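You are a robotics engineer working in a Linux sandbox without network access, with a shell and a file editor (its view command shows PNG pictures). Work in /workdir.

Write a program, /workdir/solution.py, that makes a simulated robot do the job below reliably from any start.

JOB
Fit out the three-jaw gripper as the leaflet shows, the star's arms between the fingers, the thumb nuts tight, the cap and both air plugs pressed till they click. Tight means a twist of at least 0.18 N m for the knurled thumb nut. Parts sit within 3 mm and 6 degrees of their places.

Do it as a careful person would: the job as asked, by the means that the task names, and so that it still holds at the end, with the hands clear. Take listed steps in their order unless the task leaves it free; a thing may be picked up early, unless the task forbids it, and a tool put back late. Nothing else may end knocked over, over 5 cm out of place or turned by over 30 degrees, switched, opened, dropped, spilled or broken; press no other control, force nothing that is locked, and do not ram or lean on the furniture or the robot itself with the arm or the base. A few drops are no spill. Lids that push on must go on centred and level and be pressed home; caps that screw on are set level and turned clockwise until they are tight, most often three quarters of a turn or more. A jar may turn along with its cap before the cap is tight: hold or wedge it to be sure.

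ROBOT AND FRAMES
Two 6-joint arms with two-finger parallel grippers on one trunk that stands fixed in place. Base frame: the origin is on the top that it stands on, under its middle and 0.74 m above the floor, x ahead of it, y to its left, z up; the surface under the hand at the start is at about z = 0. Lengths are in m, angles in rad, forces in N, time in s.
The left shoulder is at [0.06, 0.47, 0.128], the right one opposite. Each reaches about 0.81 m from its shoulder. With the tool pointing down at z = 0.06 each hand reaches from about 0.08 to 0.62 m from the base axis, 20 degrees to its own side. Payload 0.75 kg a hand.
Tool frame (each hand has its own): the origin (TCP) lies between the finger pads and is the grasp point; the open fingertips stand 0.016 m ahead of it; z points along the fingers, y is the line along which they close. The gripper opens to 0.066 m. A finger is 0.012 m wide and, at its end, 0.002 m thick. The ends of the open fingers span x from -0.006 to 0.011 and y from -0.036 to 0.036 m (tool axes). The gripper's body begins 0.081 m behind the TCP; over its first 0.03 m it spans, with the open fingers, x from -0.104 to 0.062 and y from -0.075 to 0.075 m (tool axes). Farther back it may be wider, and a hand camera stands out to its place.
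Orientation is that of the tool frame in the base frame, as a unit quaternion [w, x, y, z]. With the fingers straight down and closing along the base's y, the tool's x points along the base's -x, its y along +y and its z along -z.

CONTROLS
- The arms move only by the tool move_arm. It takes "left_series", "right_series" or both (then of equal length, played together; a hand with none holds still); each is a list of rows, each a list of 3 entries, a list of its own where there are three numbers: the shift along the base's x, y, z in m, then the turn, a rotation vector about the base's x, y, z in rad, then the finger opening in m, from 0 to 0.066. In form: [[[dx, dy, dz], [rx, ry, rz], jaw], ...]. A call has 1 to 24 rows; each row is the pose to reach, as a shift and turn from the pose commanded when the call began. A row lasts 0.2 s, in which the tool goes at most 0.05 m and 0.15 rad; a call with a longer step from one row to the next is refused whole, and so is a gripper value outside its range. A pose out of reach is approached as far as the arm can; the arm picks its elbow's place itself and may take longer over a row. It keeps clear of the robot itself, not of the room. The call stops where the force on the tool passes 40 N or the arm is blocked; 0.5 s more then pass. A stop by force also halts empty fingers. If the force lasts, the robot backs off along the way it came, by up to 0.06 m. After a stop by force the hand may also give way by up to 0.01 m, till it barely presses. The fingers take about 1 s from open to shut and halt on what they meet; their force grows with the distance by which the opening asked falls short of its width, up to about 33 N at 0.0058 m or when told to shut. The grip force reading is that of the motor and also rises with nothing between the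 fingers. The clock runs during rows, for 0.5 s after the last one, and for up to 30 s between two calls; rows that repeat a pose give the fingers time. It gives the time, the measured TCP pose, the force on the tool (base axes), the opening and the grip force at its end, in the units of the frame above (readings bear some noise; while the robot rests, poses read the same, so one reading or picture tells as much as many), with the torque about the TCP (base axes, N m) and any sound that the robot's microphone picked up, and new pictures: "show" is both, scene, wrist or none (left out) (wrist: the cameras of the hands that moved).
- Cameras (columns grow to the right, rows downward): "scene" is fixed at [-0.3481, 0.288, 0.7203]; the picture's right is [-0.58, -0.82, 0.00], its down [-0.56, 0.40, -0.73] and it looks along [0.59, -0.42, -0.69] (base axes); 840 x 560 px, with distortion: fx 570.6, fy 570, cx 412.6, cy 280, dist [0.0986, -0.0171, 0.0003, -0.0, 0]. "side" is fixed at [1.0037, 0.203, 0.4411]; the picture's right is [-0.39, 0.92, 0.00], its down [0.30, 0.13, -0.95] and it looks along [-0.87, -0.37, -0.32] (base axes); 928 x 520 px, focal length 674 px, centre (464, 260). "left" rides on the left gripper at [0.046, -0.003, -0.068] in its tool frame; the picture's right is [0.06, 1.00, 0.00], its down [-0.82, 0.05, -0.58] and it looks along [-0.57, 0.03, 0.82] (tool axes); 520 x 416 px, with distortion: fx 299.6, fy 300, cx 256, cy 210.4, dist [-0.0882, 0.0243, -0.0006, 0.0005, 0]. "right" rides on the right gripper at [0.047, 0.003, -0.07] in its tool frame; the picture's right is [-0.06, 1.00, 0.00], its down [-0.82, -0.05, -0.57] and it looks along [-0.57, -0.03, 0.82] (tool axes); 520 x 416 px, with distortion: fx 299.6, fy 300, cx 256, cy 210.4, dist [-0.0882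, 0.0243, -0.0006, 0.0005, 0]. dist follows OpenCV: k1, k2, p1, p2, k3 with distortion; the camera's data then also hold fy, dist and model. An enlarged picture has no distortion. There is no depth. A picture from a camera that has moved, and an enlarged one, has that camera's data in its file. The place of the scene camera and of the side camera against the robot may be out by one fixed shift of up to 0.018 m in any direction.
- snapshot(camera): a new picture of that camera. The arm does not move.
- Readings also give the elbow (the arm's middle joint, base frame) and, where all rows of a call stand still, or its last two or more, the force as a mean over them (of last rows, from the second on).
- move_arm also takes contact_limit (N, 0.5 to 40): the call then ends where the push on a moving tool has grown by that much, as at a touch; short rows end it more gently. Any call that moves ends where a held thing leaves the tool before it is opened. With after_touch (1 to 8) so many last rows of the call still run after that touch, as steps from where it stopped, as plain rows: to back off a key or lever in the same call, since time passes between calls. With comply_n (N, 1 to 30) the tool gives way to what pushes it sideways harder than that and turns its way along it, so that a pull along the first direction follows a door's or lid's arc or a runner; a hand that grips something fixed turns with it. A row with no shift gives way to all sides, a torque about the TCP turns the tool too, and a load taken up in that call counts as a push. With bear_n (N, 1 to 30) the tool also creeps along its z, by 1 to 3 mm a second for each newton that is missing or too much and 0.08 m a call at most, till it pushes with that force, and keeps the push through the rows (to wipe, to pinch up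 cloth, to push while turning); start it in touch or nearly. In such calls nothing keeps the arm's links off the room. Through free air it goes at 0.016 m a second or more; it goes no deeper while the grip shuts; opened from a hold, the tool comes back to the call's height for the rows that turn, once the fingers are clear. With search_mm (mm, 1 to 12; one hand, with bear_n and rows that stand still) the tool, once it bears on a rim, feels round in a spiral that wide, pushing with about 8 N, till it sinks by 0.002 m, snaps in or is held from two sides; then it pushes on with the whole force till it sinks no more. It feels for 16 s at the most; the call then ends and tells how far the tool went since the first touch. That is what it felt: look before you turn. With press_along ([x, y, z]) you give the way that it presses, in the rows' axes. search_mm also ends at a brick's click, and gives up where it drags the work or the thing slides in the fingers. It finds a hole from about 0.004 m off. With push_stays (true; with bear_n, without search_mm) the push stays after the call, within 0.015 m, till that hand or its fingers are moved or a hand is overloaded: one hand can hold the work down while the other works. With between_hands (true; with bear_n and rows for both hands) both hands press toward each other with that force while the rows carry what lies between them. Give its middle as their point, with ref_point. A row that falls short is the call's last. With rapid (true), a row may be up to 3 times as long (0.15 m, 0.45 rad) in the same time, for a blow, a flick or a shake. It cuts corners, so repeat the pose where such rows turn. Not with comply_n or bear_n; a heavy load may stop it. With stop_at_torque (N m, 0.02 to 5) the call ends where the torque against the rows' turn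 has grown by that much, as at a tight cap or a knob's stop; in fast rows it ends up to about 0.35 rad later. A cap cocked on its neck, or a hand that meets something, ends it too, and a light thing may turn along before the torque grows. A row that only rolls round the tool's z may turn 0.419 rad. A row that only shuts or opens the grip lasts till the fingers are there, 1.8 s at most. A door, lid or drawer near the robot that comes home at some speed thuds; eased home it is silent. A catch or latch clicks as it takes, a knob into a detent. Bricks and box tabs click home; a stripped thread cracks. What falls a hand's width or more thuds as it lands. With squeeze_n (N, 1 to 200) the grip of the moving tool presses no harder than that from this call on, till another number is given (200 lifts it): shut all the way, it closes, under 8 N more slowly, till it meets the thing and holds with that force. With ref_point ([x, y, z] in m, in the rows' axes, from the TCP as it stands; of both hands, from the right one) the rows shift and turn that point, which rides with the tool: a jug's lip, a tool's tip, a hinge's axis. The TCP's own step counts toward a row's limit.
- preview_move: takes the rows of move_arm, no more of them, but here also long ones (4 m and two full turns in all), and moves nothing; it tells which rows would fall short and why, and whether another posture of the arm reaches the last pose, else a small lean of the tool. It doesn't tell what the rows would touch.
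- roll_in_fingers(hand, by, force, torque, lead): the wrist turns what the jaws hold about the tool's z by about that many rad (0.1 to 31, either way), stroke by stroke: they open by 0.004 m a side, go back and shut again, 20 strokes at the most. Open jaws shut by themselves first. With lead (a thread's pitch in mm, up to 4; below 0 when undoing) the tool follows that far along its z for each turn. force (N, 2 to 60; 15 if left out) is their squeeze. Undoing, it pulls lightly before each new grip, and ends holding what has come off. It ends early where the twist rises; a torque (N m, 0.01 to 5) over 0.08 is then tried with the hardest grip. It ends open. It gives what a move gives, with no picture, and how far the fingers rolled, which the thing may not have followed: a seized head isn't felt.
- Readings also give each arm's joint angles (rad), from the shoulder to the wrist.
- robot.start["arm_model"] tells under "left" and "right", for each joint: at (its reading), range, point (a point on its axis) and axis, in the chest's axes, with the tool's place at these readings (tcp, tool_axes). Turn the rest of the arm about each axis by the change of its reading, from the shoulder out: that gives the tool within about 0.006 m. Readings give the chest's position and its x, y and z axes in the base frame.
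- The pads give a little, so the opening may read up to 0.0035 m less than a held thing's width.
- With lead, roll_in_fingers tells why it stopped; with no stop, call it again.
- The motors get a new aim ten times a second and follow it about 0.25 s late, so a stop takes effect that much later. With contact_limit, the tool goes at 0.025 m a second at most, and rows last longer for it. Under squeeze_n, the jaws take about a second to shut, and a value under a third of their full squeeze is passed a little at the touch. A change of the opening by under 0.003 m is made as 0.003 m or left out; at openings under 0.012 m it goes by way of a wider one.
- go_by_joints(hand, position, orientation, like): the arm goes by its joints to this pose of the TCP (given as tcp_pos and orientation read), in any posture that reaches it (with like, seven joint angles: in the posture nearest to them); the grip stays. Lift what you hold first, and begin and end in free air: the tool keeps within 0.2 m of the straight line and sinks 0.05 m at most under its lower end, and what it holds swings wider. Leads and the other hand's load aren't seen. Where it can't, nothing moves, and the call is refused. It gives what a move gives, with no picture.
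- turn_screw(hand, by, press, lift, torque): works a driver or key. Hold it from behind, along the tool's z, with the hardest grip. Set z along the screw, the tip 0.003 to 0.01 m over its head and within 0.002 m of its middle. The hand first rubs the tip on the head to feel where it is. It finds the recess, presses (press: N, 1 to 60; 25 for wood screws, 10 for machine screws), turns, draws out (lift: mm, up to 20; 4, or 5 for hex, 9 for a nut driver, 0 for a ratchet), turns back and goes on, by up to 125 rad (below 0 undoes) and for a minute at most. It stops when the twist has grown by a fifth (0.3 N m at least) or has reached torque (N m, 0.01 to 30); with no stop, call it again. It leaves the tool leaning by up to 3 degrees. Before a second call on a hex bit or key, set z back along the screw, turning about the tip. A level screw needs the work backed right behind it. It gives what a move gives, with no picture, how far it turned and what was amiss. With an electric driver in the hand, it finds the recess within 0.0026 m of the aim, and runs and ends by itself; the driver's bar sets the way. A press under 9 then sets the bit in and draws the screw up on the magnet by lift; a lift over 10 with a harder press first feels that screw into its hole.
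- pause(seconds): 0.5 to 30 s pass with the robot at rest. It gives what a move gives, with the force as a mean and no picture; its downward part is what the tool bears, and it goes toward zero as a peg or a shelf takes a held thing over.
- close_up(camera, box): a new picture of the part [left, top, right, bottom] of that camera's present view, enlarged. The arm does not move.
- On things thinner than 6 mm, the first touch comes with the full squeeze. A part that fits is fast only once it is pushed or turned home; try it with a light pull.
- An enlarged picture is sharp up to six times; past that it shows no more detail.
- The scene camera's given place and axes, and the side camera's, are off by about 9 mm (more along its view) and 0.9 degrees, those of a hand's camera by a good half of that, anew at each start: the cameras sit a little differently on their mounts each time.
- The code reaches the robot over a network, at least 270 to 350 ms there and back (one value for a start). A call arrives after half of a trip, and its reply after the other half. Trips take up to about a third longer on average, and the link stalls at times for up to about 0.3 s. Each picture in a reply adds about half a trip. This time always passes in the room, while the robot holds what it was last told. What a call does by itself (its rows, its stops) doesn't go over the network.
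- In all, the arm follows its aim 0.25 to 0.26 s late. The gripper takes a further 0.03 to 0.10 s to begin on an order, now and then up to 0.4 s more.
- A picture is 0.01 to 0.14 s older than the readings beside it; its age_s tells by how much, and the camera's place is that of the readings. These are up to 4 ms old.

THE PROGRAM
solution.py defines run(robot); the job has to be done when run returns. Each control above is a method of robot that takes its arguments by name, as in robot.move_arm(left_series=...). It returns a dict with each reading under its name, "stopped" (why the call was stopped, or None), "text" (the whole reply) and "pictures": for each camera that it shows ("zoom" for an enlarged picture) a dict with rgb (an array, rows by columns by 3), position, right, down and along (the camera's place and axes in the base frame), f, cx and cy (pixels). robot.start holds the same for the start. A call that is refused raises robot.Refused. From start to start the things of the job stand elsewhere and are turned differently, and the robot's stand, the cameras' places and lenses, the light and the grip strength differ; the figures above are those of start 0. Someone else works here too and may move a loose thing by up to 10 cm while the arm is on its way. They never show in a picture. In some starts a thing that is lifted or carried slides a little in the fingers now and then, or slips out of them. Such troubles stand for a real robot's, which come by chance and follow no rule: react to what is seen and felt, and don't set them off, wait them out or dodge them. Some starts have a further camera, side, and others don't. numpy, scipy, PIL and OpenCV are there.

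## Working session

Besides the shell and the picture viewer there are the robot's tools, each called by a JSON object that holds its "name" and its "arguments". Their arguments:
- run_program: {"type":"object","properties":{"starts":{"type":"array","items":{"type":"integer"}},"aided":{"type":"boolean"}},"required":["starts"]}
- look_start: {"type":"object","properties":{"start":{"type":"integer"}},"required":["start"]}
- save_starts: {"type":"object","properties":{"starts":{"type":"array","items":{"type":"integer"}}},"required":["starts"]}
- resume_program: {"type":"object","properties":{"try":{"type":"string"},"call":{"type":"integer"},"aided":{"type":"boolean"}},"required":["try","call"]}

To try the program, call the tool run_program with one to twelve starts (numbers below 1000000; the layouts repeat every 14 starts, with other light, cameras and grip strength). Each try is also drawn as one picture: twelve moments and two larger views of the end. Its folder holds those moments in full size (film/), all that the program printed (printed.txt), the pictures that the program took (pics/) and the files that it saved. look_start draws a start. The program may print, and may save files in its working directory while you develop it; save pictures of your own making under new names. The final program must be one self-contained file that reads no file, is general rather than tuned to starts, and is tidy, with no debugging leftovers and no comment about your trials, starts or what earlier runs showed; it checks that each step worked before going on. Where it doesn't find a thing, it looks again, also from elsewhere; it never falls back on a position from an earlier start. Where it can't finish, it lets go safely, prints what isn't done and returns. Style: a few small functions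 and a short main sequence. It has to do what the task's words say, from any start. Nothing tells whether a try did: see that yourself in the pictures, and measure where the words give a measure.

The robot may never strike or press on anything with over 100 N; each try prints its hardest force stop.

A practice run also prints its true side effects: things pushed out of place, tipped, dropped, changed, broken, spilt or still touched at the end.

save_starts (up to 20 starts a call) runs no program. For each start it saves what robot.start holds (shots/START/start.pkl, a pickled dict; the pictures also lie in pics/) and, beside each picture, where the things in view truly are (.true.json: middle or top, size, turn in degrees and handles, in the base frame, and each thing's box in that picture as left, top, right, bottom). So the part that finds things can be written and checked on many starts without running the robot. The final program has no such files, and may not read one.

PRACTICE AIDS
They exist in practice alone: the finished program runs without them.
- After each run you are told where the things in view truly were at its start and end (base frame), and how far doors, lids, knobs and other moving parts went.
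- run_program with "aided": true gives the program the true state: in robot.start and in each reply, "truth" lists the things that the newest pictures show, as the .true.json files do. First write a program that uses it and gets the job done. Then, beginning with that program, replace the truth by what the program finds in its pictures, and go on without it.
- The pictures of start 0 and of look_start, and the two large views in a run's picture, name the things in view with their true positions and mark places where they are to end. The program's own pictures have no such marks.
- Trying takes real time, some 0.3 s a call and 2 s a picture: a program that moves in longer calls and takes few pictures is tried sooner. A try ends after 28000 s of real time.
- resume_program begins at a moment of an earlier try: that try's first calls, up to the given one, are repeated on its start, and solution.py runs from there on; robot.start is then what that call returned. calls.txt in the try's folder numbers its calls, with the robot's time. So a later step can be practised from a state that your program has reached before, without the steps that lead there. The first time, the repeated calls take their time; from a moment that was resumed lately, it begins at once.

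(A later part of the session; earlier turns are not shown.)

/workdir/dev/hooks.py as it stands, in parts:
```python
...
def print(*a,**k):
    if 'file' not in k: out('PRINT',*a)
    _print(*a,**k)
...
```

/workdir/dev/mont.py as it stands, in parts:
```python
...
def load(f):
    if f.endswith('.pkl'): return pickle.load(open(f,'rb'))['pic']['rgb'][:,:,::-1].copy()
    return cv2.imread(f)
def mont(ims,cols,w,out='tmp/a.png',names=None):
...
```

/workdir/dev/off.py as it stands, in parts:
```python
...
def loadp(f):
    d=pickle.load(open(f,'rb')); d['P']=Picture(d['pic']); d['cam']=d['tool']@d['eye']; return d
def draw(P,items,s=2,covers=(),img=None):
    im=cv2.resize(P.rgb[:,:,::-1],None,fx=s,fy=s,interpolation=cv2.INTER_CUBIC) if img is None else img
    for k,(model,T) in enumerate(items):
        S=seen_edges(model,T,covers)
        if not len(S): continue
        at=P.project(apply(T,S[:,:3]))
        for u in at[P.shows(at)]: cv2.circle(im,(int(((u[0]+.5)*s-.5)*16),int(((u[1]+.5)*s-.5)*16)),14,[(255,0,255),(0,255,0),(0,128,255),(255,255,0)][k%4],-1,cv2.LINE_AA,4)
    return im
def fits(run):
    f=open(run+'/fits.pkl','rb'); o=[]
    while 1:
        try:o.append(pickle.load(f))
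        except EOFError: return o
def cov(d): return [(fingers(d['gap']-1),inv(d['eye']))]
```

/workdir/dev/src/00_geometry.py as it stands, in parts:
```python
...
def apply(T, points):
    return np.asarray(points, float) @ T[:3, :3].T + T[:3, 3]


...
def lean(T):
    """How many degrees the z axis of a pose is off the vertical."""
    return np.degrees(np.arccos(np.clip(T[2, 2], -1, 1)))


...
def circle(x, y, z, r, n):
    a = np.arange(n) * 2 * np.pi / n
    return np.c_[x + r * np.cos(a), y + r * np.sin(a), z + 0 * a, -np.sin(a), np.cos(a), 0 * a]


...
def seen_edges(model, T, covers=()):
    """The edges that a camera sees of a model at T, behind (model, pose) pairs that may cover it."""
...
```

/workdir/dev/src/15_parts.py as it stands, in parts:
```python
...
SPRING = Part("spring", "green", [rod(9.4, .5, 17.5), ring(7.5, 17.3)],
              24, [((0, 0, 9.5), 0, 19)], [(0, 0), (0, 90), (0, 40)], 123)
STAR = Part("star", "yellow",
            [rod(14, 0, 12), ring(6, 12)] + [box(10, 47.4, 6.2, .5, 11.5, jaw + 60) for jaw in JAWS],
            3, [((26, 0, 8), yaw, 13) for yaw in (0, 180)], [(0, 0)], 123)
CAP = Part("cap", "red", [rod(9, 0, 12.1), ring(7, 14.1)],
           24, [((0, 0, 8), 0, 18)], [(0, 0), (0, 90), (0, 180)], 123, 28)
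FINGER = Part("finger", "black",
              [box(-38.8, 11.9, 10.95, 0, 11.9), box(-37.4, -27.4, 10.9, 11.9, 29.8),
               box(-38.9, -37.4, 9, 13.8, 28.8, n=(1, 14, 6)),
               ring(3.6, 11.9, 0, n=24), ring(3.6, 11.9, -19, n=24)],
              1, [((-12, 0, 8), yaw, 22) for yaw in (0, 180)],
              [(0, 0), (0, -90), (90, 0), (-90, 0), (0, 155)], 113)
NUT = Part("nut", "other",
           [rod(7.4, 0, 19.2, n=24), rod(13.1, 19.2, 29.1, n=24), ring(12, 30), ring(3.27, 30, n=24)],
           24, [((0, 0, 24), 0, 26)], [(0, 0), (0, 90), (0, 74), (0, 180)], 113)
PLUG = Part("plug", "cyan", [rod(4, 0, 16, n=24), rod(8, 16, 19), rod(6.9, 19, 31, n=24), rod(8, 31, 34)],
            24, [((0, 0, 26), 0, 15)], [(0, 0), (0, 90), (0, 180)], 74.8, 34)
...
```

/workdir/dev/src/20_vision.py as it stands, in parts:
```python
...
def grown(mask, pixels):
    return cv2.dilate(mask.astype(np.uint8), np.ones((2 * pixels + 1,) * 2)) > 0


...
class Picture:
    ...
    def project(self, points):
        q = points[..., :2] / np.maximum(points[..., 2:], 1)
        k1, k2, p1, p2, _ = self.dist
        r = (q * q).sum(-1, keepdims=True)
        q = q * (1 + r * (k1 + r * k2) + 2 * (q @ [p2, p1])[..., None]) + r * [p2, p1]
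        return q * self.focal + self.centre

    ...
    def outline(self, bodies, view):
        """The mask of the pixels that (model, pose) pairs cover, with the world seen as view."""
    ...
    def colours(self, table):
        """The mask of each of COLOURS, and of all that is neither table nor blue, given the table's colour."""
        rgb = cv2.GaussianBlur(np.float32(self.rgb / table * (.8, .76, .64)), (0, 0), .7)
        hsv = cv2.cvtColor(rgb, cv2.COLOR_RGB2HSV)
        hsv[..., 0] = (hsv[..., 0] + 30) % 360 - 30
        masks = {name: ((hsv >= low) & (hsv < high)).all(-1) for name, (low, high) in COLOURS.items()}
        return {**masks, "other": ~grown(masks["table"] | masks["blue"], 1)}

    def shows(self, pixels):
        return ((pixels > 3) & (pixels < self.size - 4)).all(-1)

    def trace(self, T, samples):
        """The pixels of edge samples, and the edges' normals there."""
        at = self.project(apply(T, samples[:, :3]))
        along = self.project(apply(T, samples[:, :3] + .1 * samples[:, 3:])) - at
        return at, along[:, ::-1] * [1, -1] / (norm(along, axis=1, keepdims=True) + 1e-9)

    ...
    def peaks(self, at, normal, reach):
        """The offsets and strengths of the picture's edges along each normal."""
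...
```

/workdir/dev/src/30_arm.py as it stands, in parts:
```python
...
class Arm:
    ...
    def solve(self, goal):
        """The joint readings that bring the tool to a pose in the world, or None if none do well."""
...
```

```bash
cd /workdir && cat dev/e9.py dev/off.py dev/show.sh dev/mont.py; grep -h END runs/014_*/out.txt; grep -E "RECOG|SCAN" runs/014_start14/out.txt | cut -c1-170 | head -40; python3 -c "
import json;d=json.load(open('shots/0/pics/000_scene.true.json'));print(json.dumps(d)[:1500])"
```

```text
def experiment(robot):
    global recognise
    left, right = arms = Arm(robot, "left"), Arm(robot, "right")
    right.park(); calibrate(left, None); left.park(); calibrate(right, left)
    bench = Bench(arms); _step(bench,SPRING,np.eye(4)); Bench.missing=lambda s,p:True
    r0=recognise
    def recognise(b,p,at,fl,e=None):
        _M.clear(); t=r0(b,p,at,fl,e); m=max(_M)
        _pk.dump((p.name,at),open(f'r{_N[0]:04d}.pkl','wb'))
        return t if m>.45 else None
    for arm in (right,left):
        for swing,o in VIEWS[0]+VIEWS[1][:1]:
            bench.use(arm).jaw=OPEN; arm.travel(arm.around(swing,o,305)); scan(bench)
    _step(bench,SPRING,np.eye(4))
"""offline helpers: from off import *"""
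import glob,pickle,sys,os,time
sys.path.insert(0,'/workdir/dev')
for _f in sorted(glob.glob('/workdir/dev/src/*.py')): exec(compile(open(_f).read(),_f,'exec'),globals())
np.set_printoptions(precision=2,suppress=True,linewidth=200)
from mont import mont
def loadp(f):
    d=pickle.load(open(f,'rb')); d['P']=Picture(d['pic']); d['cam']=d['tool']@d['eye']; return d
def draw(P,items,s=2,covers=(),img=None):
    im=cv2.resize(P.rgb[:,:,::-1],None,fx=s,fy=s,interpolation=cv2.INTER_CUBIC) if img is None else img
    for k,(model,T) in enumerate(items):
        S=seen_edges(model,T,covers)
        if not len(S): continue
        at=P.project(apply(T,S[:,:3]))
        for u in at[P.shows(at)]: cv2.circle(im,(int(((u[0]+.5)*s-.5)*16),int(((u[1]+.5)*s-.5)*16)),14,[(255,0,255),(0,255,0),(0,128,255),(255,255,0)][k%4],-1,cv2.LINE_AA,4)
    return im
def fits(run):
    f=open(run+'/fits.pkl','rb'); o=[]
    while 1:
        try:o.append(pickle.load(f))
        except EOFError: return o
def cov(d): return [(fingers(d['gap']-1),inv(d['eye']))]
#!/bin/bash
# compact log: merges 'at' lines into preceding move
awk '/^[0-9]+ at /{sub(/^[0-9]+ at/,"");printf " @%s",$0;next}{printf "\n%s",$0}END{print ""}' $1 | sed -E 's/ +/ /g; s/\[ /[/g; s/ \]/]/g; s/ tilt / /; s/ move / /' | cut -c1-${2:-190}
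import sys,pickle,cv2,numpy as np,os
def load(f):
    if f.endswith('.pkl'): return pickle.load(open(f,'rb'))['pic']['rgb'][:,:,::-1].copy()
    return cv2.imread(f)
def mont(ims,cols,w,out='tmp/a.png',names=None):
    h=max(int(i.shape[0]*w/i.shape[1]) for i in ims); h=min(h,int(w*1.2))
    T=[]
    for k,i in enumerate(ims):
        s=min(w/i.shape[1],h/i.shape[0]); j=cv2.resize(i,None,fx=s,fy=s,interpolation=cv2.INTER_AREA if s<1 else cv2.INTER_CUBIC)[:h,:w]
        t=np.zeros((h,w,3),np.uint8); t[:j.shape[0],:j.shape[1]]=j
        if names: cv2.putText(t,names[k],(3,14),0,0.45,(0,0,0),3); cv2.putText(t,names[k],(3,14),0,0.45,(0,255,255),1)
        T.append(t)
    while len(T)%cols: T.append(np.zeros_like(T[0]))
    cv2.imwrite(out,np.vstack([np.hstack(T[i:i+cols]) for i in range(0,len(T),cols)]))
if __name__=='__main__':
    cols,w=int(sys.argv[1]),int(sys.argv[2]); fs=sys.argv[3:]
    ims=[load(f) for f in fs]
    mont(ims,cols,w,names=[os.path.basename(f)[:-4] for f in fs])
82 END wall 365 cpu 45
90 END wall 403 cpu 54
90 END wall 377 cpu 53
83 END wall 340 cpu 43
95 END wall 392 cpu 58
88 END wall 385 cpu 51
105 END wall 439 cpu 67
97 END wall 414 cpu 60
95 END wall 392 cpu 57
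88 END wall 368 cpu 51
89 END wall 369 cpu 47
92 END wall 376 cpu 54
37 RECOG star [ -90. -252.   18.] [-102.3 -251.1   -5.1] lean 0 yaw 47 [0.69, 0.68, 0.69, 0.25, 0.22, 0.21, 0.73, 0.73, 0.38] 
38 RECOG finger [194. -86.  18.] [181.8 -76.6  -1.4] lean 0 yaw 160 [0.8, 0.8, 0.8, 0.28, 0.29, 0.26, 0.78, 0.78, 0.78] 
39 RECOG finger [  52. -181.   18.] [  38.9 -187.4   -1.7] lean 0 yaw -142 [0.7, 0.69, 0.31, 0.26, 0.7, 0.25, 0.76, 0.76, 0.4] 
40 RECOG finger [-97. -61.  18.] [-107.7  -61.4   44.9] lean 90 yaw 51 [0.47, 0.18, 0.39, 0.27, 0.45, 0.3, 0.43, 0.39, 0.29] 
40 SCAN ['star', 'finger', 'finger', 'finger']
43 RECOG spring [128.  97.  18.] [124.5 105.9  -0.5] lean 0 yaw 4 [0.74, 0.73, 0.46, 0.63, 0.58, 0.43, 0.79, 0.78, 0.7] 
44 RECOG finger [ 93. 143.  18.] [117.9 138.9  23.3] lean 153 yaw 0 [0.14, 0.18, 0.19, 0.21, 0.17, 0.14, 0.21, 0.17, 0.31] 
44 SCAN ['star', 'finger', 'finger', 'finger', 'spring']
47 RECOG finger [  88. -289.   18.] [  74.5 -297.7    0.3] lean 0 yaw -137 [0.73, 0.72, 0.27, 0.31, 0.25, 0.73, 0.75, 0.75, 0.38] 
47 SCAN ['star', 'finger', 'finger', 'finger', 'spring', 'finger']
50 RECOG cap [126. 223.  18.] [124.8 226.7  19.6] lean 180 yaw -180 [0.85, 0.84, 0.79, 0.78, 0.65, 0.64, 0.85, 0.85, 0.79] 
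51 RECOG finger [ 75. 146.  18.] [115.1 140.5  22.6] lean 147 yaw -12 [0.07, 0.12, 0.15, 0.16, 0.1, 0.08, 0.39, 0.12, 0.24] 
52 RECOG finger [ 52. 187.  18.] [ 64.7 164.5  18.5] lean 152 yaw -21 [0.21, 0.21, 0.18, 0.16, 0.2, 0.21, 0.25, 0.22, 0.33] 
53 RECOG finger [ 69. 239.  18.] None [0.2, 0.19, 0.2, 0.18, 0.17, 0.12, 0.22, 0.25, 0.21] 
54 RECOG nut [ 48. 206.  18.] [ 53.5 189.9  17.6] lean 0 yaw 11 [0.73, 0.76, 0.4, 0.42, 0.42, 0.41, 0.73, 0.77, 0.3] 
55 RECOG nut [ 69. 262.  18.] [ 72.7 241.3  17.9] lean 0 yaw 11 [0.73, 0.71, 0.28, 0.29, 0.32, 0.29, 0.73, 0.71, 0.28] 
56 RECOG nut [-158.  -41.   18.] [-151.   -68.    19.4] lean 90 yaw 129 [0.1, 0.22, 0.27, 0.16, 0.37, 0.34, 0.2, 0.21, 0.27] 
57 RECOG nut [106. 171.  18.] [ 97.9 153.2  21.3] lean 104 yaw 164 [0.18, 0.18, 0.14, 0.18, 0.09, 0.09, 0.37, 0.37, 0.19] 
57 SCAN ['star', 'finger', 'finger', 'finger', 'spring', 'finger', 'cap', 'nut', 'nut']
62 RECOG finger [-222.  131.   18.] [-211.3  126.3   21.3] lean 162 yaw 92 [0.22, 0.16, 0.1, 0.26, 0.19, 0.27, 0.36, 0.47, 0.18] 
63 RECOG finger [-223.  160.   18.] [-220.5  166.8   48.9] lean 90 yaw 96 [0.51, 0.36, 0.44, 0.17, 0.19, 0.51, 0.53, 0.26, 0.63] 
64 RECOG plug [-189.  102.   18.] [-201.9  108.1    7.7] lean 0 yaw 10 [0.7, 0.71, 0.57, 0.56, 0.11, 0.08, 0.71, 0.71, 0.57] 
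65 RECOG nut [ -72. -115.   18.] [ -98.  -130.3   23.9] lean 99 yaw -137 [0.1, 0.36, 0.23, 0.23, 0.31, 0.31, 0.18, 0.34, 0.45] 
65 SCAN ['star', 'finger', 'finger', 'finger', 'spring', 'finger', 'cap', 'nut', 'nut', 'finger', 'finger', 'plug']
68 RECOG finger [ 31. 248.  18.] None [0.2, 0.2, 0.07, 0.14, 0.17, 0.12, 0.17, 0.25, 0.13] 
69 RECOG finger [-49. 108.  18.] [-59.4 108.   20. ] lean 155 yaw 96 [0.0, 0.0, 0.17, 0.55, 0.0, 0.0, 0.0, 0.01, 0.19] 
70 RECOG finger [-29. 107.  18.] None [0.0, 0.0, 0.05, 0.0, 0.01, 0.18, 0.0, 0.0, 0.06] 
71 RECOG finger [ 91. 292.  18.] [ 57.1 282.8  25.3] lean 155 yaw -110 [0.15, 0.31, 0.18, 0.18, 0.25, 0.21, 0.34, 0.34, 0.29] 
72 RECOG plug [-195.  146.   18.] [-201.7  157.2   10.1] lean 0 yaw 10 [0.68, 0.68, 0.55, 0.56, 0.1, 0.12, 0.69, 0.69, 0.55] 
73 RECOG nut [106. 296.  18.] [ 87.8 293.8  16.2] lean 0 yaw 11 [0.71, 0.73, 0.3, 0.28, 0.31, 0.29, 0.71, 0.72, 0.29] 
74 RECOG nut [-30. 106.  18.] None [0.0, 0.0, 0.01, 0.0, 0.01, 0.0, 0.0, 0.0, 0.01] 
74 SCAN ['star', 'finger', 'finger', 'finger', 'spring', 'finger', 'cap', 'nut', 'nut', 'finger', 'finger', 'plug', 'finger', 'plug', 'nut']
77 RECOG finger [ 29. 249.  18.] None [0.3, 0.09, 0.15, 0.1, 0.09, 0.11, 0.32, 0.14, 0.16] 
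77 SCAN ['star', 'finger', 'finger', 'finger', 'spring', 'finger', 'cap', 'nut', 'nut', 'finger', 'finger', 'plug', 'finger', 'plug', 'nut']
80 RECOG finger [ 38. 247.  18.] None [0.13, 0.2, 0.07, 0.14, 0.13, 0.13, 0.12, 0.28, 0.08] 
81 RECOG nut [ -88. -105.   18.] [-114.7  -89.9   20. ] lean 90 yaw 10 [0.1, 0.31, 0.19, 0.22, 0.39, 0.45, 0.25, 0.3, 0.3] 
82 RECOG nut [105. 171.  18.] [110.7 170.3  20.1] lean 95 yaw 72 [0.25, 0.25, 0.18, 0.09, 0.09, 0.22, 0.35, 0.35, 0.32] 
82 SCAN ['star', 'finger', 'finger', 'finger', 'spring', 'finger', 'cap', 'nut', 'nut', 'finger', 'finger', 'plug', 'finger', 'plug', 'nut']
{"time_s": 0.0, "things": [{"name": "green spring", "centre": [0.323, -0.043, 0.009], "size": [0.019, 0.019, 0.018], "yaw": 29.0, "tilt": 0, "foot_top_z": [0.0, 0.018], "box": [335, 273, 346, 287]}, {"name": "pusher star", "centre": [-0.08, -0.138, 0.006], "size": [0.088, 0.077, 0.012], "yaw": 93.0, "tilt": 0, "foot_top_z": [0.0, 0.012], "box": [515, 388, 576, 444]}, {"name": "gripper finger", "centre": [0.239, -0.225, 0.015], "size": [0.051, 0.022, 0.03], "yaw": 115.0, "tilt": 0, "foot_top_z": [0.0, 0.03], "box": [437, 248, 460, 278]}, {"name": "gripper finger", "centre": [0.067, -0.192, 0.015], "size": [0.051, 0.022, 0.03], "yaw": 172.0, "tilt": 0, "foot_top_z": [0.0, 0.03], "box": [483, 309, 512, 346]}, {"name": "gripper finger", "centre": [0.015, -0.294, 0.015], "size": [0.051, 0.022, 0.03], "yaw": 179.0, "tilt": 0, "foot_top_z": [0.0, 0.03], "box": [548, 302, 581, 337]}, {"name": "red cap", "centre": [0.405, 0.039, 0.019], "size": [0.018, 0.018, 0.014], "yaw": 114.0, "tilt": 0, "foot_top_z": [0.012, 0.026], "box": [272, 264, 283, 276]}, {"name": "knurled thumb nut", "centre": [0.332, 0.067, 0.027], "size": [0.026, 0.026, 0.03], "yaw": 114.0, "tilt": 0, "foot_top_z":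 [0.012, 0.042], "box": [272, 285, 288, 305]}, {"name": "knurled thumb nut", "centre": [0.382, 0.09, 0.027], "size": [0.026, 0.026, 0.03], "yaw": 114.0, "tilt": 0, "foot_top_z": [0.012, 0.042], "box": [246, 274, 263, 294]}, {"name": "knurled thumb nut", "centre": [0.432, 0.113, 0.027], "size": [0.026, 0.026, 0
```

```bash
cd /workdir && python3 -c "
import json,glob
for s in (0,4,11):
    d={}
    for f in glob.glob(f'shots/{s}/pics/*.true.json'):
        for t in json.load(open(f))['things']: d[(t['name'],tuple(t['centre']))]=t
    print(s)
    for t in d.values(): print('  ',t['name'],t['centre'],t['size'],t['yaw'],t['tilt'],{k:v for k,v in t.items() if k not in('name','centre','size','yaw','tilt','box','foot_top_z')} or '')
" | cut -c1-150 | head -40
```

```text
0
   green spring [0.323, -0.043, 0.009] [0.019, 0.019, 0.018] 29.0 0 
   pusher star [-0.08, -0.138, 0.006] [0.088, 0.077, 0.012] 93.0 0 
   gripper finger [0.239, -0.225, 0.015] [0.051, 0.022, 0.03] 115.0 0 
   gripper finger [0.067, -0.192, 0.015] [0.051, 0.022, 0.03] 172.0 0 
   gripper finger [0.015, -0.294, 0.015] [0.051, 0.022, 0.03] 179.0 0 
   red cap [0.405, 0.039, 0.019] [0.018, 0.018, 0.014] 114.0 0 
   knurled thumb nut [0.332, 0.067, 0.027] [0.026, 0.026, 0.03] 114.0 0 
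   knurled thumb nut [0.382, 0.09, 0.027] [0.026, 0.026, 0.03] 114.0 0 
   knurled thumb nut [0.432, 0.113, 0.027] [0.026, 0.026, 0.03] 114.0 0 
   blue air plug [0.095, 0.187, 0.027] [0.016, 0.016, 0.034] 136.0 0 
   blue air plug [0.129, 0.223, 0.027] [0.016, 0.016, 0.034] 136.0 0 
   parts board [0.394, 0.065, 0.01] [0.164, 0.11, 0.02] 24.0 0 
   plug holder [0.112, 0.205, 0.013] [0.09, 0.04, 0.026] 46.0 0 
   leaflet [-0.122, 0.173, 0.133] [0.42, 0.193, 0.265] 44.0 0 
4
   green spring [0.327, 0.326, 0.013] [0.019, 0.019, 0.018] -147.0 38 
   pusher star [0.101, -0.13, 0.006] [0.088, 0.077, 0.012] 66.0 0 
   gripper finger [0.278, -0.057, 0.015] [0.051, 0.022, 0.03] -160.0 0 
   gripper finger [0.221, -0.121, 0.015] [0.051, 0.022, 0.03] 54.0 0 
   gripper finger [0.273, -0.265, 0.015] [0.051, 0.022, 0.03] -169.0 0 
   red cap [0.306, 0.23, 0.019] [0.018, 0.018, 0.014] -170.0 0 
   knurled thumb nut [0.261, 0.166, 0.027] [0.026, 0.026, 0.03] -170.0 0 
   knurled thumb nut [0.251, 0.22, 0.027] [0.026, 0.026, 0.03] -170.0 0 
   knurled thumb nut [0.242, 0.275, 0.027] [0.026, 0.026, 0.03] -170.0 0 
   blue air plug [0.018, 0.261, 0.027] [0.016, 0.016, 0.034] 166.0 0 
   blue air plug [0.03, 0.309, 0.027] [0.016, 0.016, 0.034] 166.0 0 
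   parts board [0.279, 0.225, 0.01] [0.164, 0.11, 0.02] 100.0 0 
   plug holder [0.024, 0.285, 0.013] [0.09, 0.04, 0.026] 76.0 0 
11
   green spring [0.219, 0.246, 0.021] [0.019, 0.019, 0.018] -16.0 0 
   pusher star [0.027, -0.221, 0.006] [0.088, 0.077, 0.012] 108.0 0 
   gripper finger [0.251, -0.156, 0.015] [0.051, 0.022, 0.03] 161.0 0 
   gripper finger [0.297, -0.22, 0.015] [0.051, 0.022, 0.03] -152.0 0 
   gripper finger [0.214, -0.301, 0.015] [0.051, 0.022, 0.03] -179.0 0 
   red cap [0.21, 0.196, 0.019] [0.018, 0.018, 0.014] -170.0 0 
   knurled thumb nut [0.165, 0.132, 0.027] [0.026, 0.026, 0.03] -170.0 0 
   knurled thumb nut [0.155, 0.186, 0.027] [0.026, 0.026, 0.03] -170.0 0 
   knurled thumb nut [0.145, 0.24, 0.027] [0.026, 0.026, 0.03] -170.0 0 
   blue air plug [0.005, 0.163, 0.027] [0.016, 0.016, 0.034] -178.0 0 
```

```bash
cd /workdir && cat >> dev/off.py <<'EOF'
import json
TN={'green spring':'spring','pusher star':'star','gripper finger':'finger','red cap':'cap','knurled thumb nut':'nut','blue air plug':'plug'}
PARTS={p.name:p for p in (SPRING,STAR,CAP,FINGER,NUT,PLUG)}
def truth(s):
    d={}
    for f in glob.glob(f'/workdir/shots/{s%14}/pics/*.true.json'):
        for t in json.load(open(f))['things']: d[(t['name'],tuple(t['centre']))]=t
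    return [(TN.get(t['name'],t['name']),np.array(t['centre'])*1000,t) for t in d.values()]
EOF
cat > dev/t18.py <<'EOF'
from off import *
rows=[]
for run in sorted(glob.glob('runs/014_start*')):
    s=int(run.split('start')[1]); tr=truth(s)
    F=fits(run)
    for f in sorted(glob.glob(run+'/r0*.pkl')):
        n=int(f[-8:-4]); name,at=pickle.load(open(f,'rb')); d=pickle.load(open(f'{run}/p{n:04d}.pkl','rb'))
        c=[apply(d['base'],p) for nm,p,_ in tr if nm==name]
        dist=min(norm(p[:2]-at[:2]) for p in c)
        ms=[m for k,nm,g,T,m in F if k==n]
        rows.append((run,n,name,at,dist,max(ms)))
pickle.dump(rows,open('tmp/rows14.pkl','wb'))
for name in PARTS:
    pos=sorted(round(r[5],2) for r in rows if r[2]==name and r[4]<25); neg=sorted(round(r[5],2) for r in rows if r[2]==name and r[4]>=25)
    print(name,len(pos),'pos',np.array(pos[:14]),'\n    neg',len(neg),np.array(neg[-12:]))
# found per run
for run in sorted(glob.glob('runs/014_start*')):
    s=int(run.split('start')[1]); tr=truth(s); ck=pickle.load(open(run+'/ck_0.pkl','rb'))
    o=[]
    for nm,p,t in tr:
        if nm not in PARTS: continue
        w=apply(ck['base'],p); c=[(norm(apply(T,PARTS[nm].middle)[:2]-w[:2]),apply(T,PARTS[nm].middle)[2]-w[2],lean(T)) for n,T in ck['loose'] if n==nm]
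        c=min(c) if c else (999,0,0)
        o.append(f'{nm[:2]}:{c[0]:.0f}/{c[1]:.0f}'+(f'/L{c[2]:.0f}' if c[2]>3 else ''))
    print(s,' '.join(o))
EOF
python3 dev/t18.py
```

```text
spring 12 pos [0.52 0.64 0.66 0.71 0.72 0.72 0.74 0.74 0.77 0.77 0.79 0.82] 
    neg 1 [0.51]
star 9 pos [0.22 0.69 0.7  0.7  0.72 0.73 0.73 0.78 0.79] 
    neg 3 [0.22 0.72 0.75]
cap 17 pos [0.75 0.78 0.78 0.79 0.81 0.81 0.81 0.81 0.84 0.84 0.84 0.84 0.85 0.85] 
    neg 0 []
finger 35 pos [0.66 0.68 0.7  0.72 0.72 0.73 0.73 0.74 0.74 0.75 0.75 0.76 0.76 0.78] 
    neg 184 [0.56 0.56 0.56 0.57 0.59 0.6  0.6  0.62 0.62 0.63 0.66 0.78]
nut 35 pos [0.64 0.64 0.66 0.66 0.67 0.67 0.68 0.69 0.7  0.7  0.7  0.7  0.71 0.71] 
    neg 166 [0.63 0.65 0.65 0.66 0.66 0.66 0.69 0.72 0.75 0.75 0.76 0.76]
plug 21 pos [0.59 0.62 0.63 0.64 0.64 0.66 0.66 0.67 0.68 0.68 0.69 0.7  0.7  0.71] 
    neg 2 [0.3  0.34]
14 sp:5/0 st:4/-4 fi:4/-1 fi:3/-1 fi:3/1 ca:2/-6/L180 nu:5/6 nu:5/7 nu:4/5 pl:2/-2 pl:3/1
15 sp:3/0 st:999/0 fi:5/-3 fi:4/-1 fi:5/-1 ca:4/-7/L180 nu:5/3 nu:5/4 nu:5/4 pl:3/-1 pl:3/-0
17 sp:7/5 st:14/-4 fi:12/1 fi:13/-0 fi:13/1 ca:11/-3/L180 nu:8/7 nu:9/4 nu:8/2 pl:8/0 pl:7/2
18 sp:9/-2/L40 st:24/-6 fi:8/-3 fi:8/1 fi:7/-0 ca:9/-6/L180 nu:7/3 nu:13/0 nu:12/1 pl:11/-2 pl:9/0
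20 sp:3/2 st:6/-3 fi:8/-1 fi:7/-1 fi:7/-0 ca:9/-4/L180 nu:5/4 nu:3/6 nu:6/2 pl:5/-0 pl:4/-0
21 sp:1/1 st:2/-5 fi:3/-1 fi:3/-2 fi:3/-2 ca:4/-7/L180 nu:4/4 nu:2/2 nu:2/3 pl:2/-1 pl:49/-1
22 sp:8/-1 st:9/-8 fi:10/-4 fi:12/-2 fi:12/-3 ca:4/-3/L180 nu:7/5 nu:12/2 nu:7/1 pl:4/-2 pl:4/-1
23 sp:7/1 st:16/-3 fi:6/-3 fi:5/-1 fi:6/-1 ca:7/-2/L180 nu:7/7 nu:8/6 nu:8/6 pl:5/0 pl:5/1
24 sp:3/-2 st:19/-7 fi:1/-3 fi:1/-2 fi:2/-2 ca:6/-5/L180 nu:2/-3 nu:3/-1 nu:3/-2 pl:2/-3 pl:48/-3
25 sp:2/-3 st:1/-5 fi:3/-3 fi:4/-1 fi:4/-4 ca:1/-7/L180 nu:3/2 nu:3/2 nu:2/3 pl:2/0 pl:2/-0
26 sp:8/1 st:999/0 fi:6/-2 fi:6/-1 fi:5/2 ca:9/-4/L180 nu:11/3 nu:12/3 nu:11/3 pl:48/-0 pl:11/-0
27 sp:2/0 st:3/-7 fi:0/-0 fi:2/-1 fi:1/-1 ca:5/-7/L180 nu:5/-1 nu:5/-1 nu:5/-1 pl:4/-2 pl:5/-2
```

```bash
cd /workdir && cat > dev/t19.py <<'EOF'
from off import *
rows=pickle.load(open('tmp/rows14.pkl','rb'))
sel=sorted([r for r in rows if r[2]=='finger' and r[4]>=25],key=lambda r:-r[5])[:10]+sorted([r for r in rows if r[2]=='nut' and r[4]>=25],key=lambda r:-r[5])[:15]+[r for r in rows if r[2] in('star','spring','plug') and r[5]<.55][:5]
ims=[];names=[]
for run,n,name,at,dist,m in sel:
    d=loadp(f'{run}/p{n:04d}.pkl'); T=max([(m,T) for k,nm,g,T,m in fits(run) if k==n],key=lambda x:x[0])[1]
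    ims.append(draw(d['P'],[(PARTS[name].model,T)],1)); names.append(f'{run[9:]} {n} {name} {m:.2f} {dist:.0f}')
mont(ims,6,260,names=names)
EOF
python3 dev/t19.py
```

```text
(no output)
```

View /workdir/tmp/a.png

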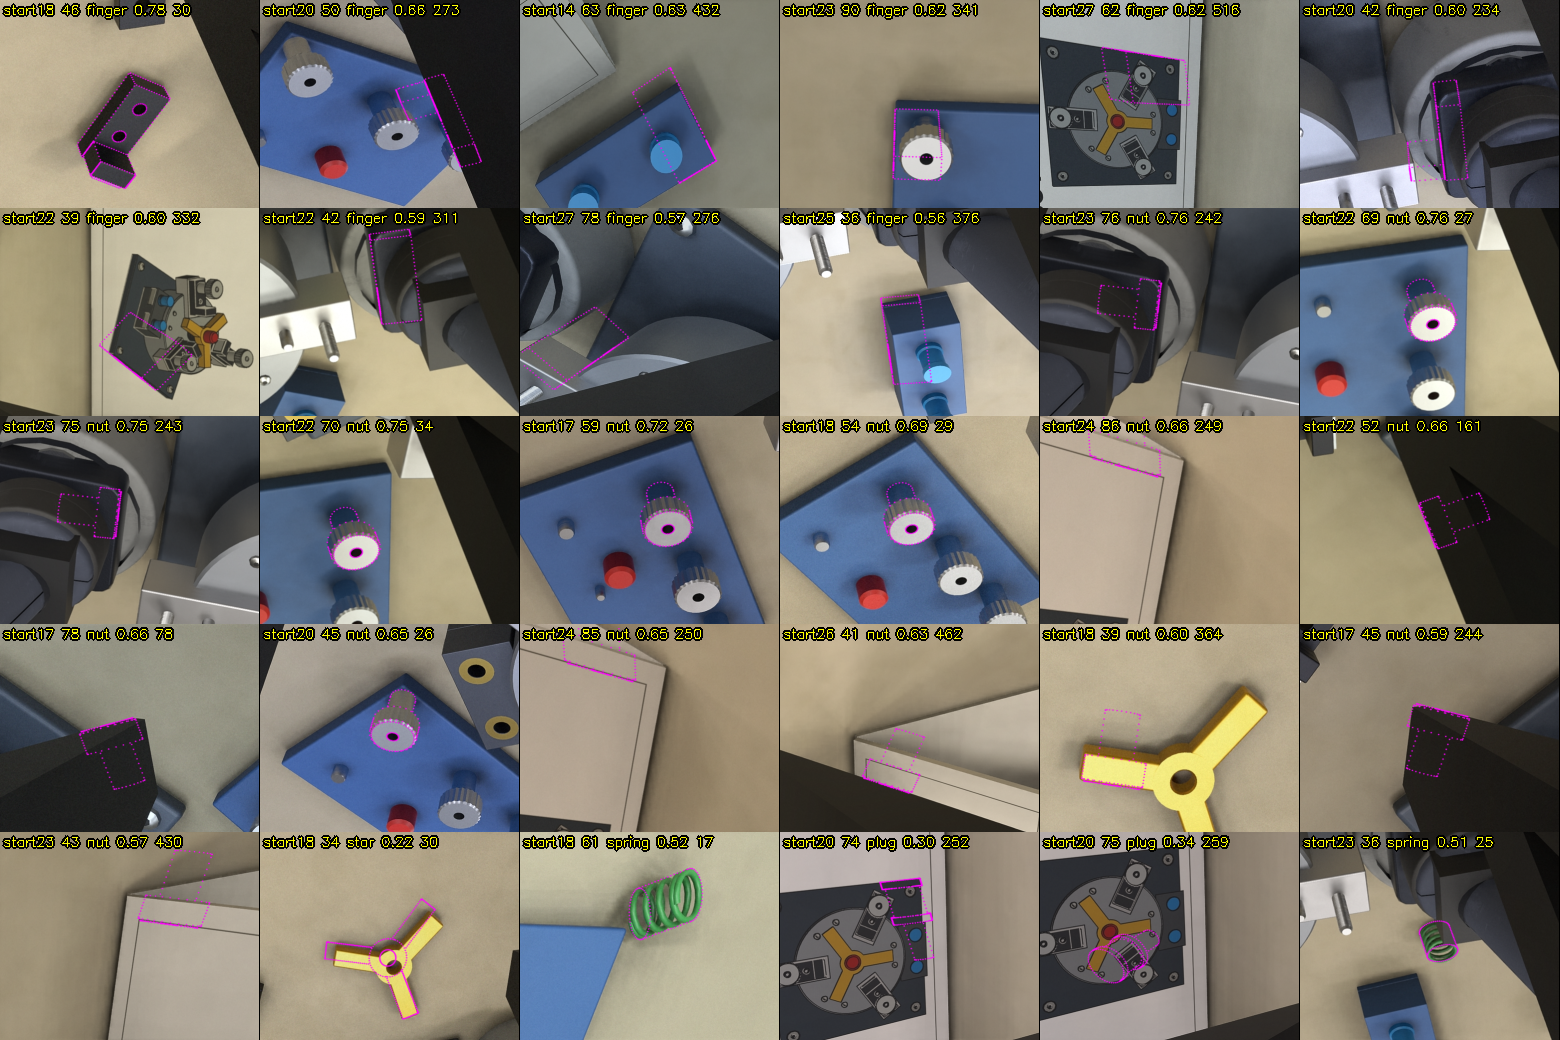

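```bash
cd /workdir && cat > dev/t20.py <<'EOF'
from off import *
rows=pickle.load(open('tmp/rows14.pkl','rb'))
res=[]; FF={}
for run,n,name,at,dist,m in rows:
    if m<.35: continue
    d=loadp(f'{run}/p{n:04d}.pkl'); FF.setdefault(run,None); FF[run]=FF[run] or fits(run); P=d['P']; part=PARTS[name]
    T=max([(m,T) for k,nm,g,T,m in FF[run] if k==n],key=lambda x:x[0])[1]
    W=d['cam']@T; s=int(run.split('start')[1])
    dist=min(norm(apply(d['base'],p)[:2]-apply(W,part.middle)[:2]) for nm,p,_ in truth(s) if nm==name)
    mask=P.colours(d['table'])[part.colour]
    body=P.outline([(part.model,T)],np.eye(4)); px=P.focal[0]/norm(T[:3,3])
    ringm=grown(body,int(4*px))&~body
    S=seen_edges(part.model,T,cov(d)); a,nn=P.trace(T,S); ok=P.shows(a); a,nn=a[ok],nn[ok]
    if len(a)<5: continue
    off,st=P.peaks(a,nn,3); hit=(st*(abs(off)<1.2)).max(1)
    C=(nn.T*hit)@nn; C0=nn.T@nn; ev=np.linalg.eigvals(np.linalg.solve(C0,C)).min()
    res.append((name,dist<30,m,mask[body].mean(),mask[ringm].mean(),ev,lean(W),run[9:],n,at,apply(W,part.points)[:,2].min()))
pickle.dump(res,open('tmp/res14.pkl','wb'))
for name in PARTS:
    for pos in (True,False):
        R=[r for r in res if r[0]==name and r[1]==pos]
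        if not R: continue
        A=np.array([r[2:7]+(r[3]-r[4],r[10]) for r in R]); print(name,pos,len(R),'\n   min',A.min(0),'\n   max',A.max(0))
for r in sorted([r for r in res if not r[1]],key=lambda r:-(r[3]-r[4]))[:14]: print(r[0],np.array(r[2:7]),r[7:9],r[9].round(),round(r[10]))
print()
for r in sorted([r for r in res if r[1]],key=lambda r:(r[3]-r[4]))[:10]: print(r[0],np.array(r[2:7]),r[7:9],r[9].round(),round(r[10]))
EOF
python3 dev/t20.py
```

```text
spring True 13 
   min [ 0.51  0.45  0.    0.35  0.83  0.45 -1.49] 
   max [ 0.82  0.85  0.04  0.78 81.71  0.85  7.  ]
star True 10 
   min [  0.69   0.64   0.     0.62   0.82   0.64 -19.36] 
   max [ 0.79  0.81  0.    0.78 12.95  0.81 -4.72]
cap True 17 
   min [0.75 0.76 0.   0.71 0.   0.76 4.22] 
   max [  0.87   0.84   0.     0.86 180.     0.84  12.38]
finger True 36 
   min [ 0.66  0.77  0.    0.32  0.    0.63 -9.76] 
   max [  0.86   0.97   0.34   0.86 170.11   0.89   1.93]
finger False 104 
   min [  0.36   0.06   0.02   0.    10.18  -0.35 -15.7 ] 
   max [  0.66   1.     0.93   0.59 175.2    0.51  18.96]
nut True 42 
   min [0.42 0.46 0.   0.11 0.   0.07 2.76] 
   max [ 0.77  0.87  0.51  0.74 80.08  0.87 18.73]
nut False 106 
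   min [  0.35   0.     0.     0.    61.27  -0.46 -20.3 ] 
   max [  0.76   1.     1.     0.4  180.     0.46  20.  ]
plug True 21 
   min [0.59 0.66 0.   0.55 0.   0.66 7.48] 
   max [ 0.74  0.91  0.02  0.66  5.87  0.89 10.8 ]
finger [ 0.52  0.92  0.4   0.02 96.02] ('start24', 70) [-49. 262.  18.] -12
finger [ 0.62  0.78  0.29  0.17 94.2 ] ('start27', 62) [-222.  218.   18.] -1
nut [ 0.45  0.93  0.48  0.13 74.  ] ('start15', 80) [-44. 118.  18.] 6
finger [ 0.6   0.85  0.39  0.18 90.  ] ('start22', 39) [-219. -125.   18.] 10
nut [  0.59   0.92   0.48   0.4  107.14] ('start17', 45) [  46. -113.   18.] -1
finger [ 0.43  0.87  0.44  0.35 93.48] ('start17', 44) [  46. -114.   18.] 3
nut [ 0.51  0.62  0.2   0.23 74.  ] ('start26', 39) [ -84. -230.   18.] 15
nut [ 0.51  0.59  0.2   0.19 68.35] ('start18', 40) [ -53. -193.   18.] 20
nut [ 0.52  0.6   0.22  0.21 68.29] ('start18', 41) [ -39. -189.   18.] 20
nut [ 0.6   0.59  0.23  0.21 67.84] ('start18', 39) [ -40. -193.   18.] 17
nut [  0.35   0.97   0.65   0.1  180.  ] ('start18', 55) [-104.   -5.   18.] 7
nut [  0.54   0.94   0.62   0.25 107.35] ('start27', 47) [  45. -111.   18.] -2
finger [  0.39   0.99   0.67   0.14 155.  ] ('start15', 70) [ -72. -120.   18.] 2
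finger [  0.55   0.91   0.6    0.02 155.  ] ('start14', 69) [-49. 108.  18.] 4

nut [ 0.46  0.58  0.51  0.11 71.61] ('start25', 78) [ 48. 112.  18.] 8
nut [ 0.42  0.58  0.18  0.31 80.08] ('start22', 71) [ 86. 203.  18.] 3
nut [0.71 0.55 0.1  0.67 0.32] ('start21', 59) [135. 213.  18.] 13
spring [0.77 0.45 0.   0.75 1.6 ] ('start17', 64) [-65. 297.  18.] 7
nut [0.74 0.46 0.   0.73 0.  ] ('start15', 61) [144. 297.  18.] 16
nut [0.72 0.46 0.   0.71 0.  ] ('start23', 63) [ 59. 231.  18.] 17
nut [0.77 0.48 0.   0.74 0.66] ('start22', 73) [102. 206.  18.] 19
nut [0.71 0.72 0.24 0.59 0.  ] ('start24', 46) [ 21. 152.  18.] 10
nut [0.73 0.49 0.   0.69 0.23] ('start14', 55) [ 69. 262.  18.] 18
nut [0.74 0.5  0.01 0.72 0.  ] ('start15', 60) [109. 252.  18.] 16
```

```bash
cd /workdir && cat > dev/t21.py <<'EOF'
from off import *
ims=[];names=[]
for s,nm in ((15,'star'),(26,'star'),(21,'plug'),(24,'plug'),(26,'plug')):
    run=f'runs/014_start{s}'; ck=pickle.load(open(run+'/ck_0.pkl','rb'))
    pts=[apply(ck['base'],p) for n,p,_ in truth(s) if n==nm]; print(s,nm,np.round(pts))
    c=0
    for f in sorted(glob.glob(run+'/p0*.pkl')):
        d=pickle.load(open(f,'rb'))
        if d['bench'] is None or 'dist' not in d['pic']: continue
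        d=loadp(f); q=apply(inv(d['cam']),pts); u=d['P'].project(q)
        if d['P'].shows(u).any() and c<3:
            im=d['P'].rgb[:,:,::-1].copy(); c+=1
            for a in u: cv2.circle(im,tuple(a.astype(int).tolist()),25,(255,0,255),1)
            ims.append(im); names.append(f'{s} {f[-8:-4]}')
mont(ims,4,390,names=names)
EOF
python3 dev/t21.py
```

```text
15 star [[-142. -215.    6.]]
26 star [[ -51. -238.    6.]]
21 plug [[ 11. 168.  27.]
 [  2. 217.  27.]]
24 plug [[-69. 193.  28.]
 [-62. 242.  28.]]
26 plug [[ 41. 179.  27.]
 [ 52. 228.  27.]]
```

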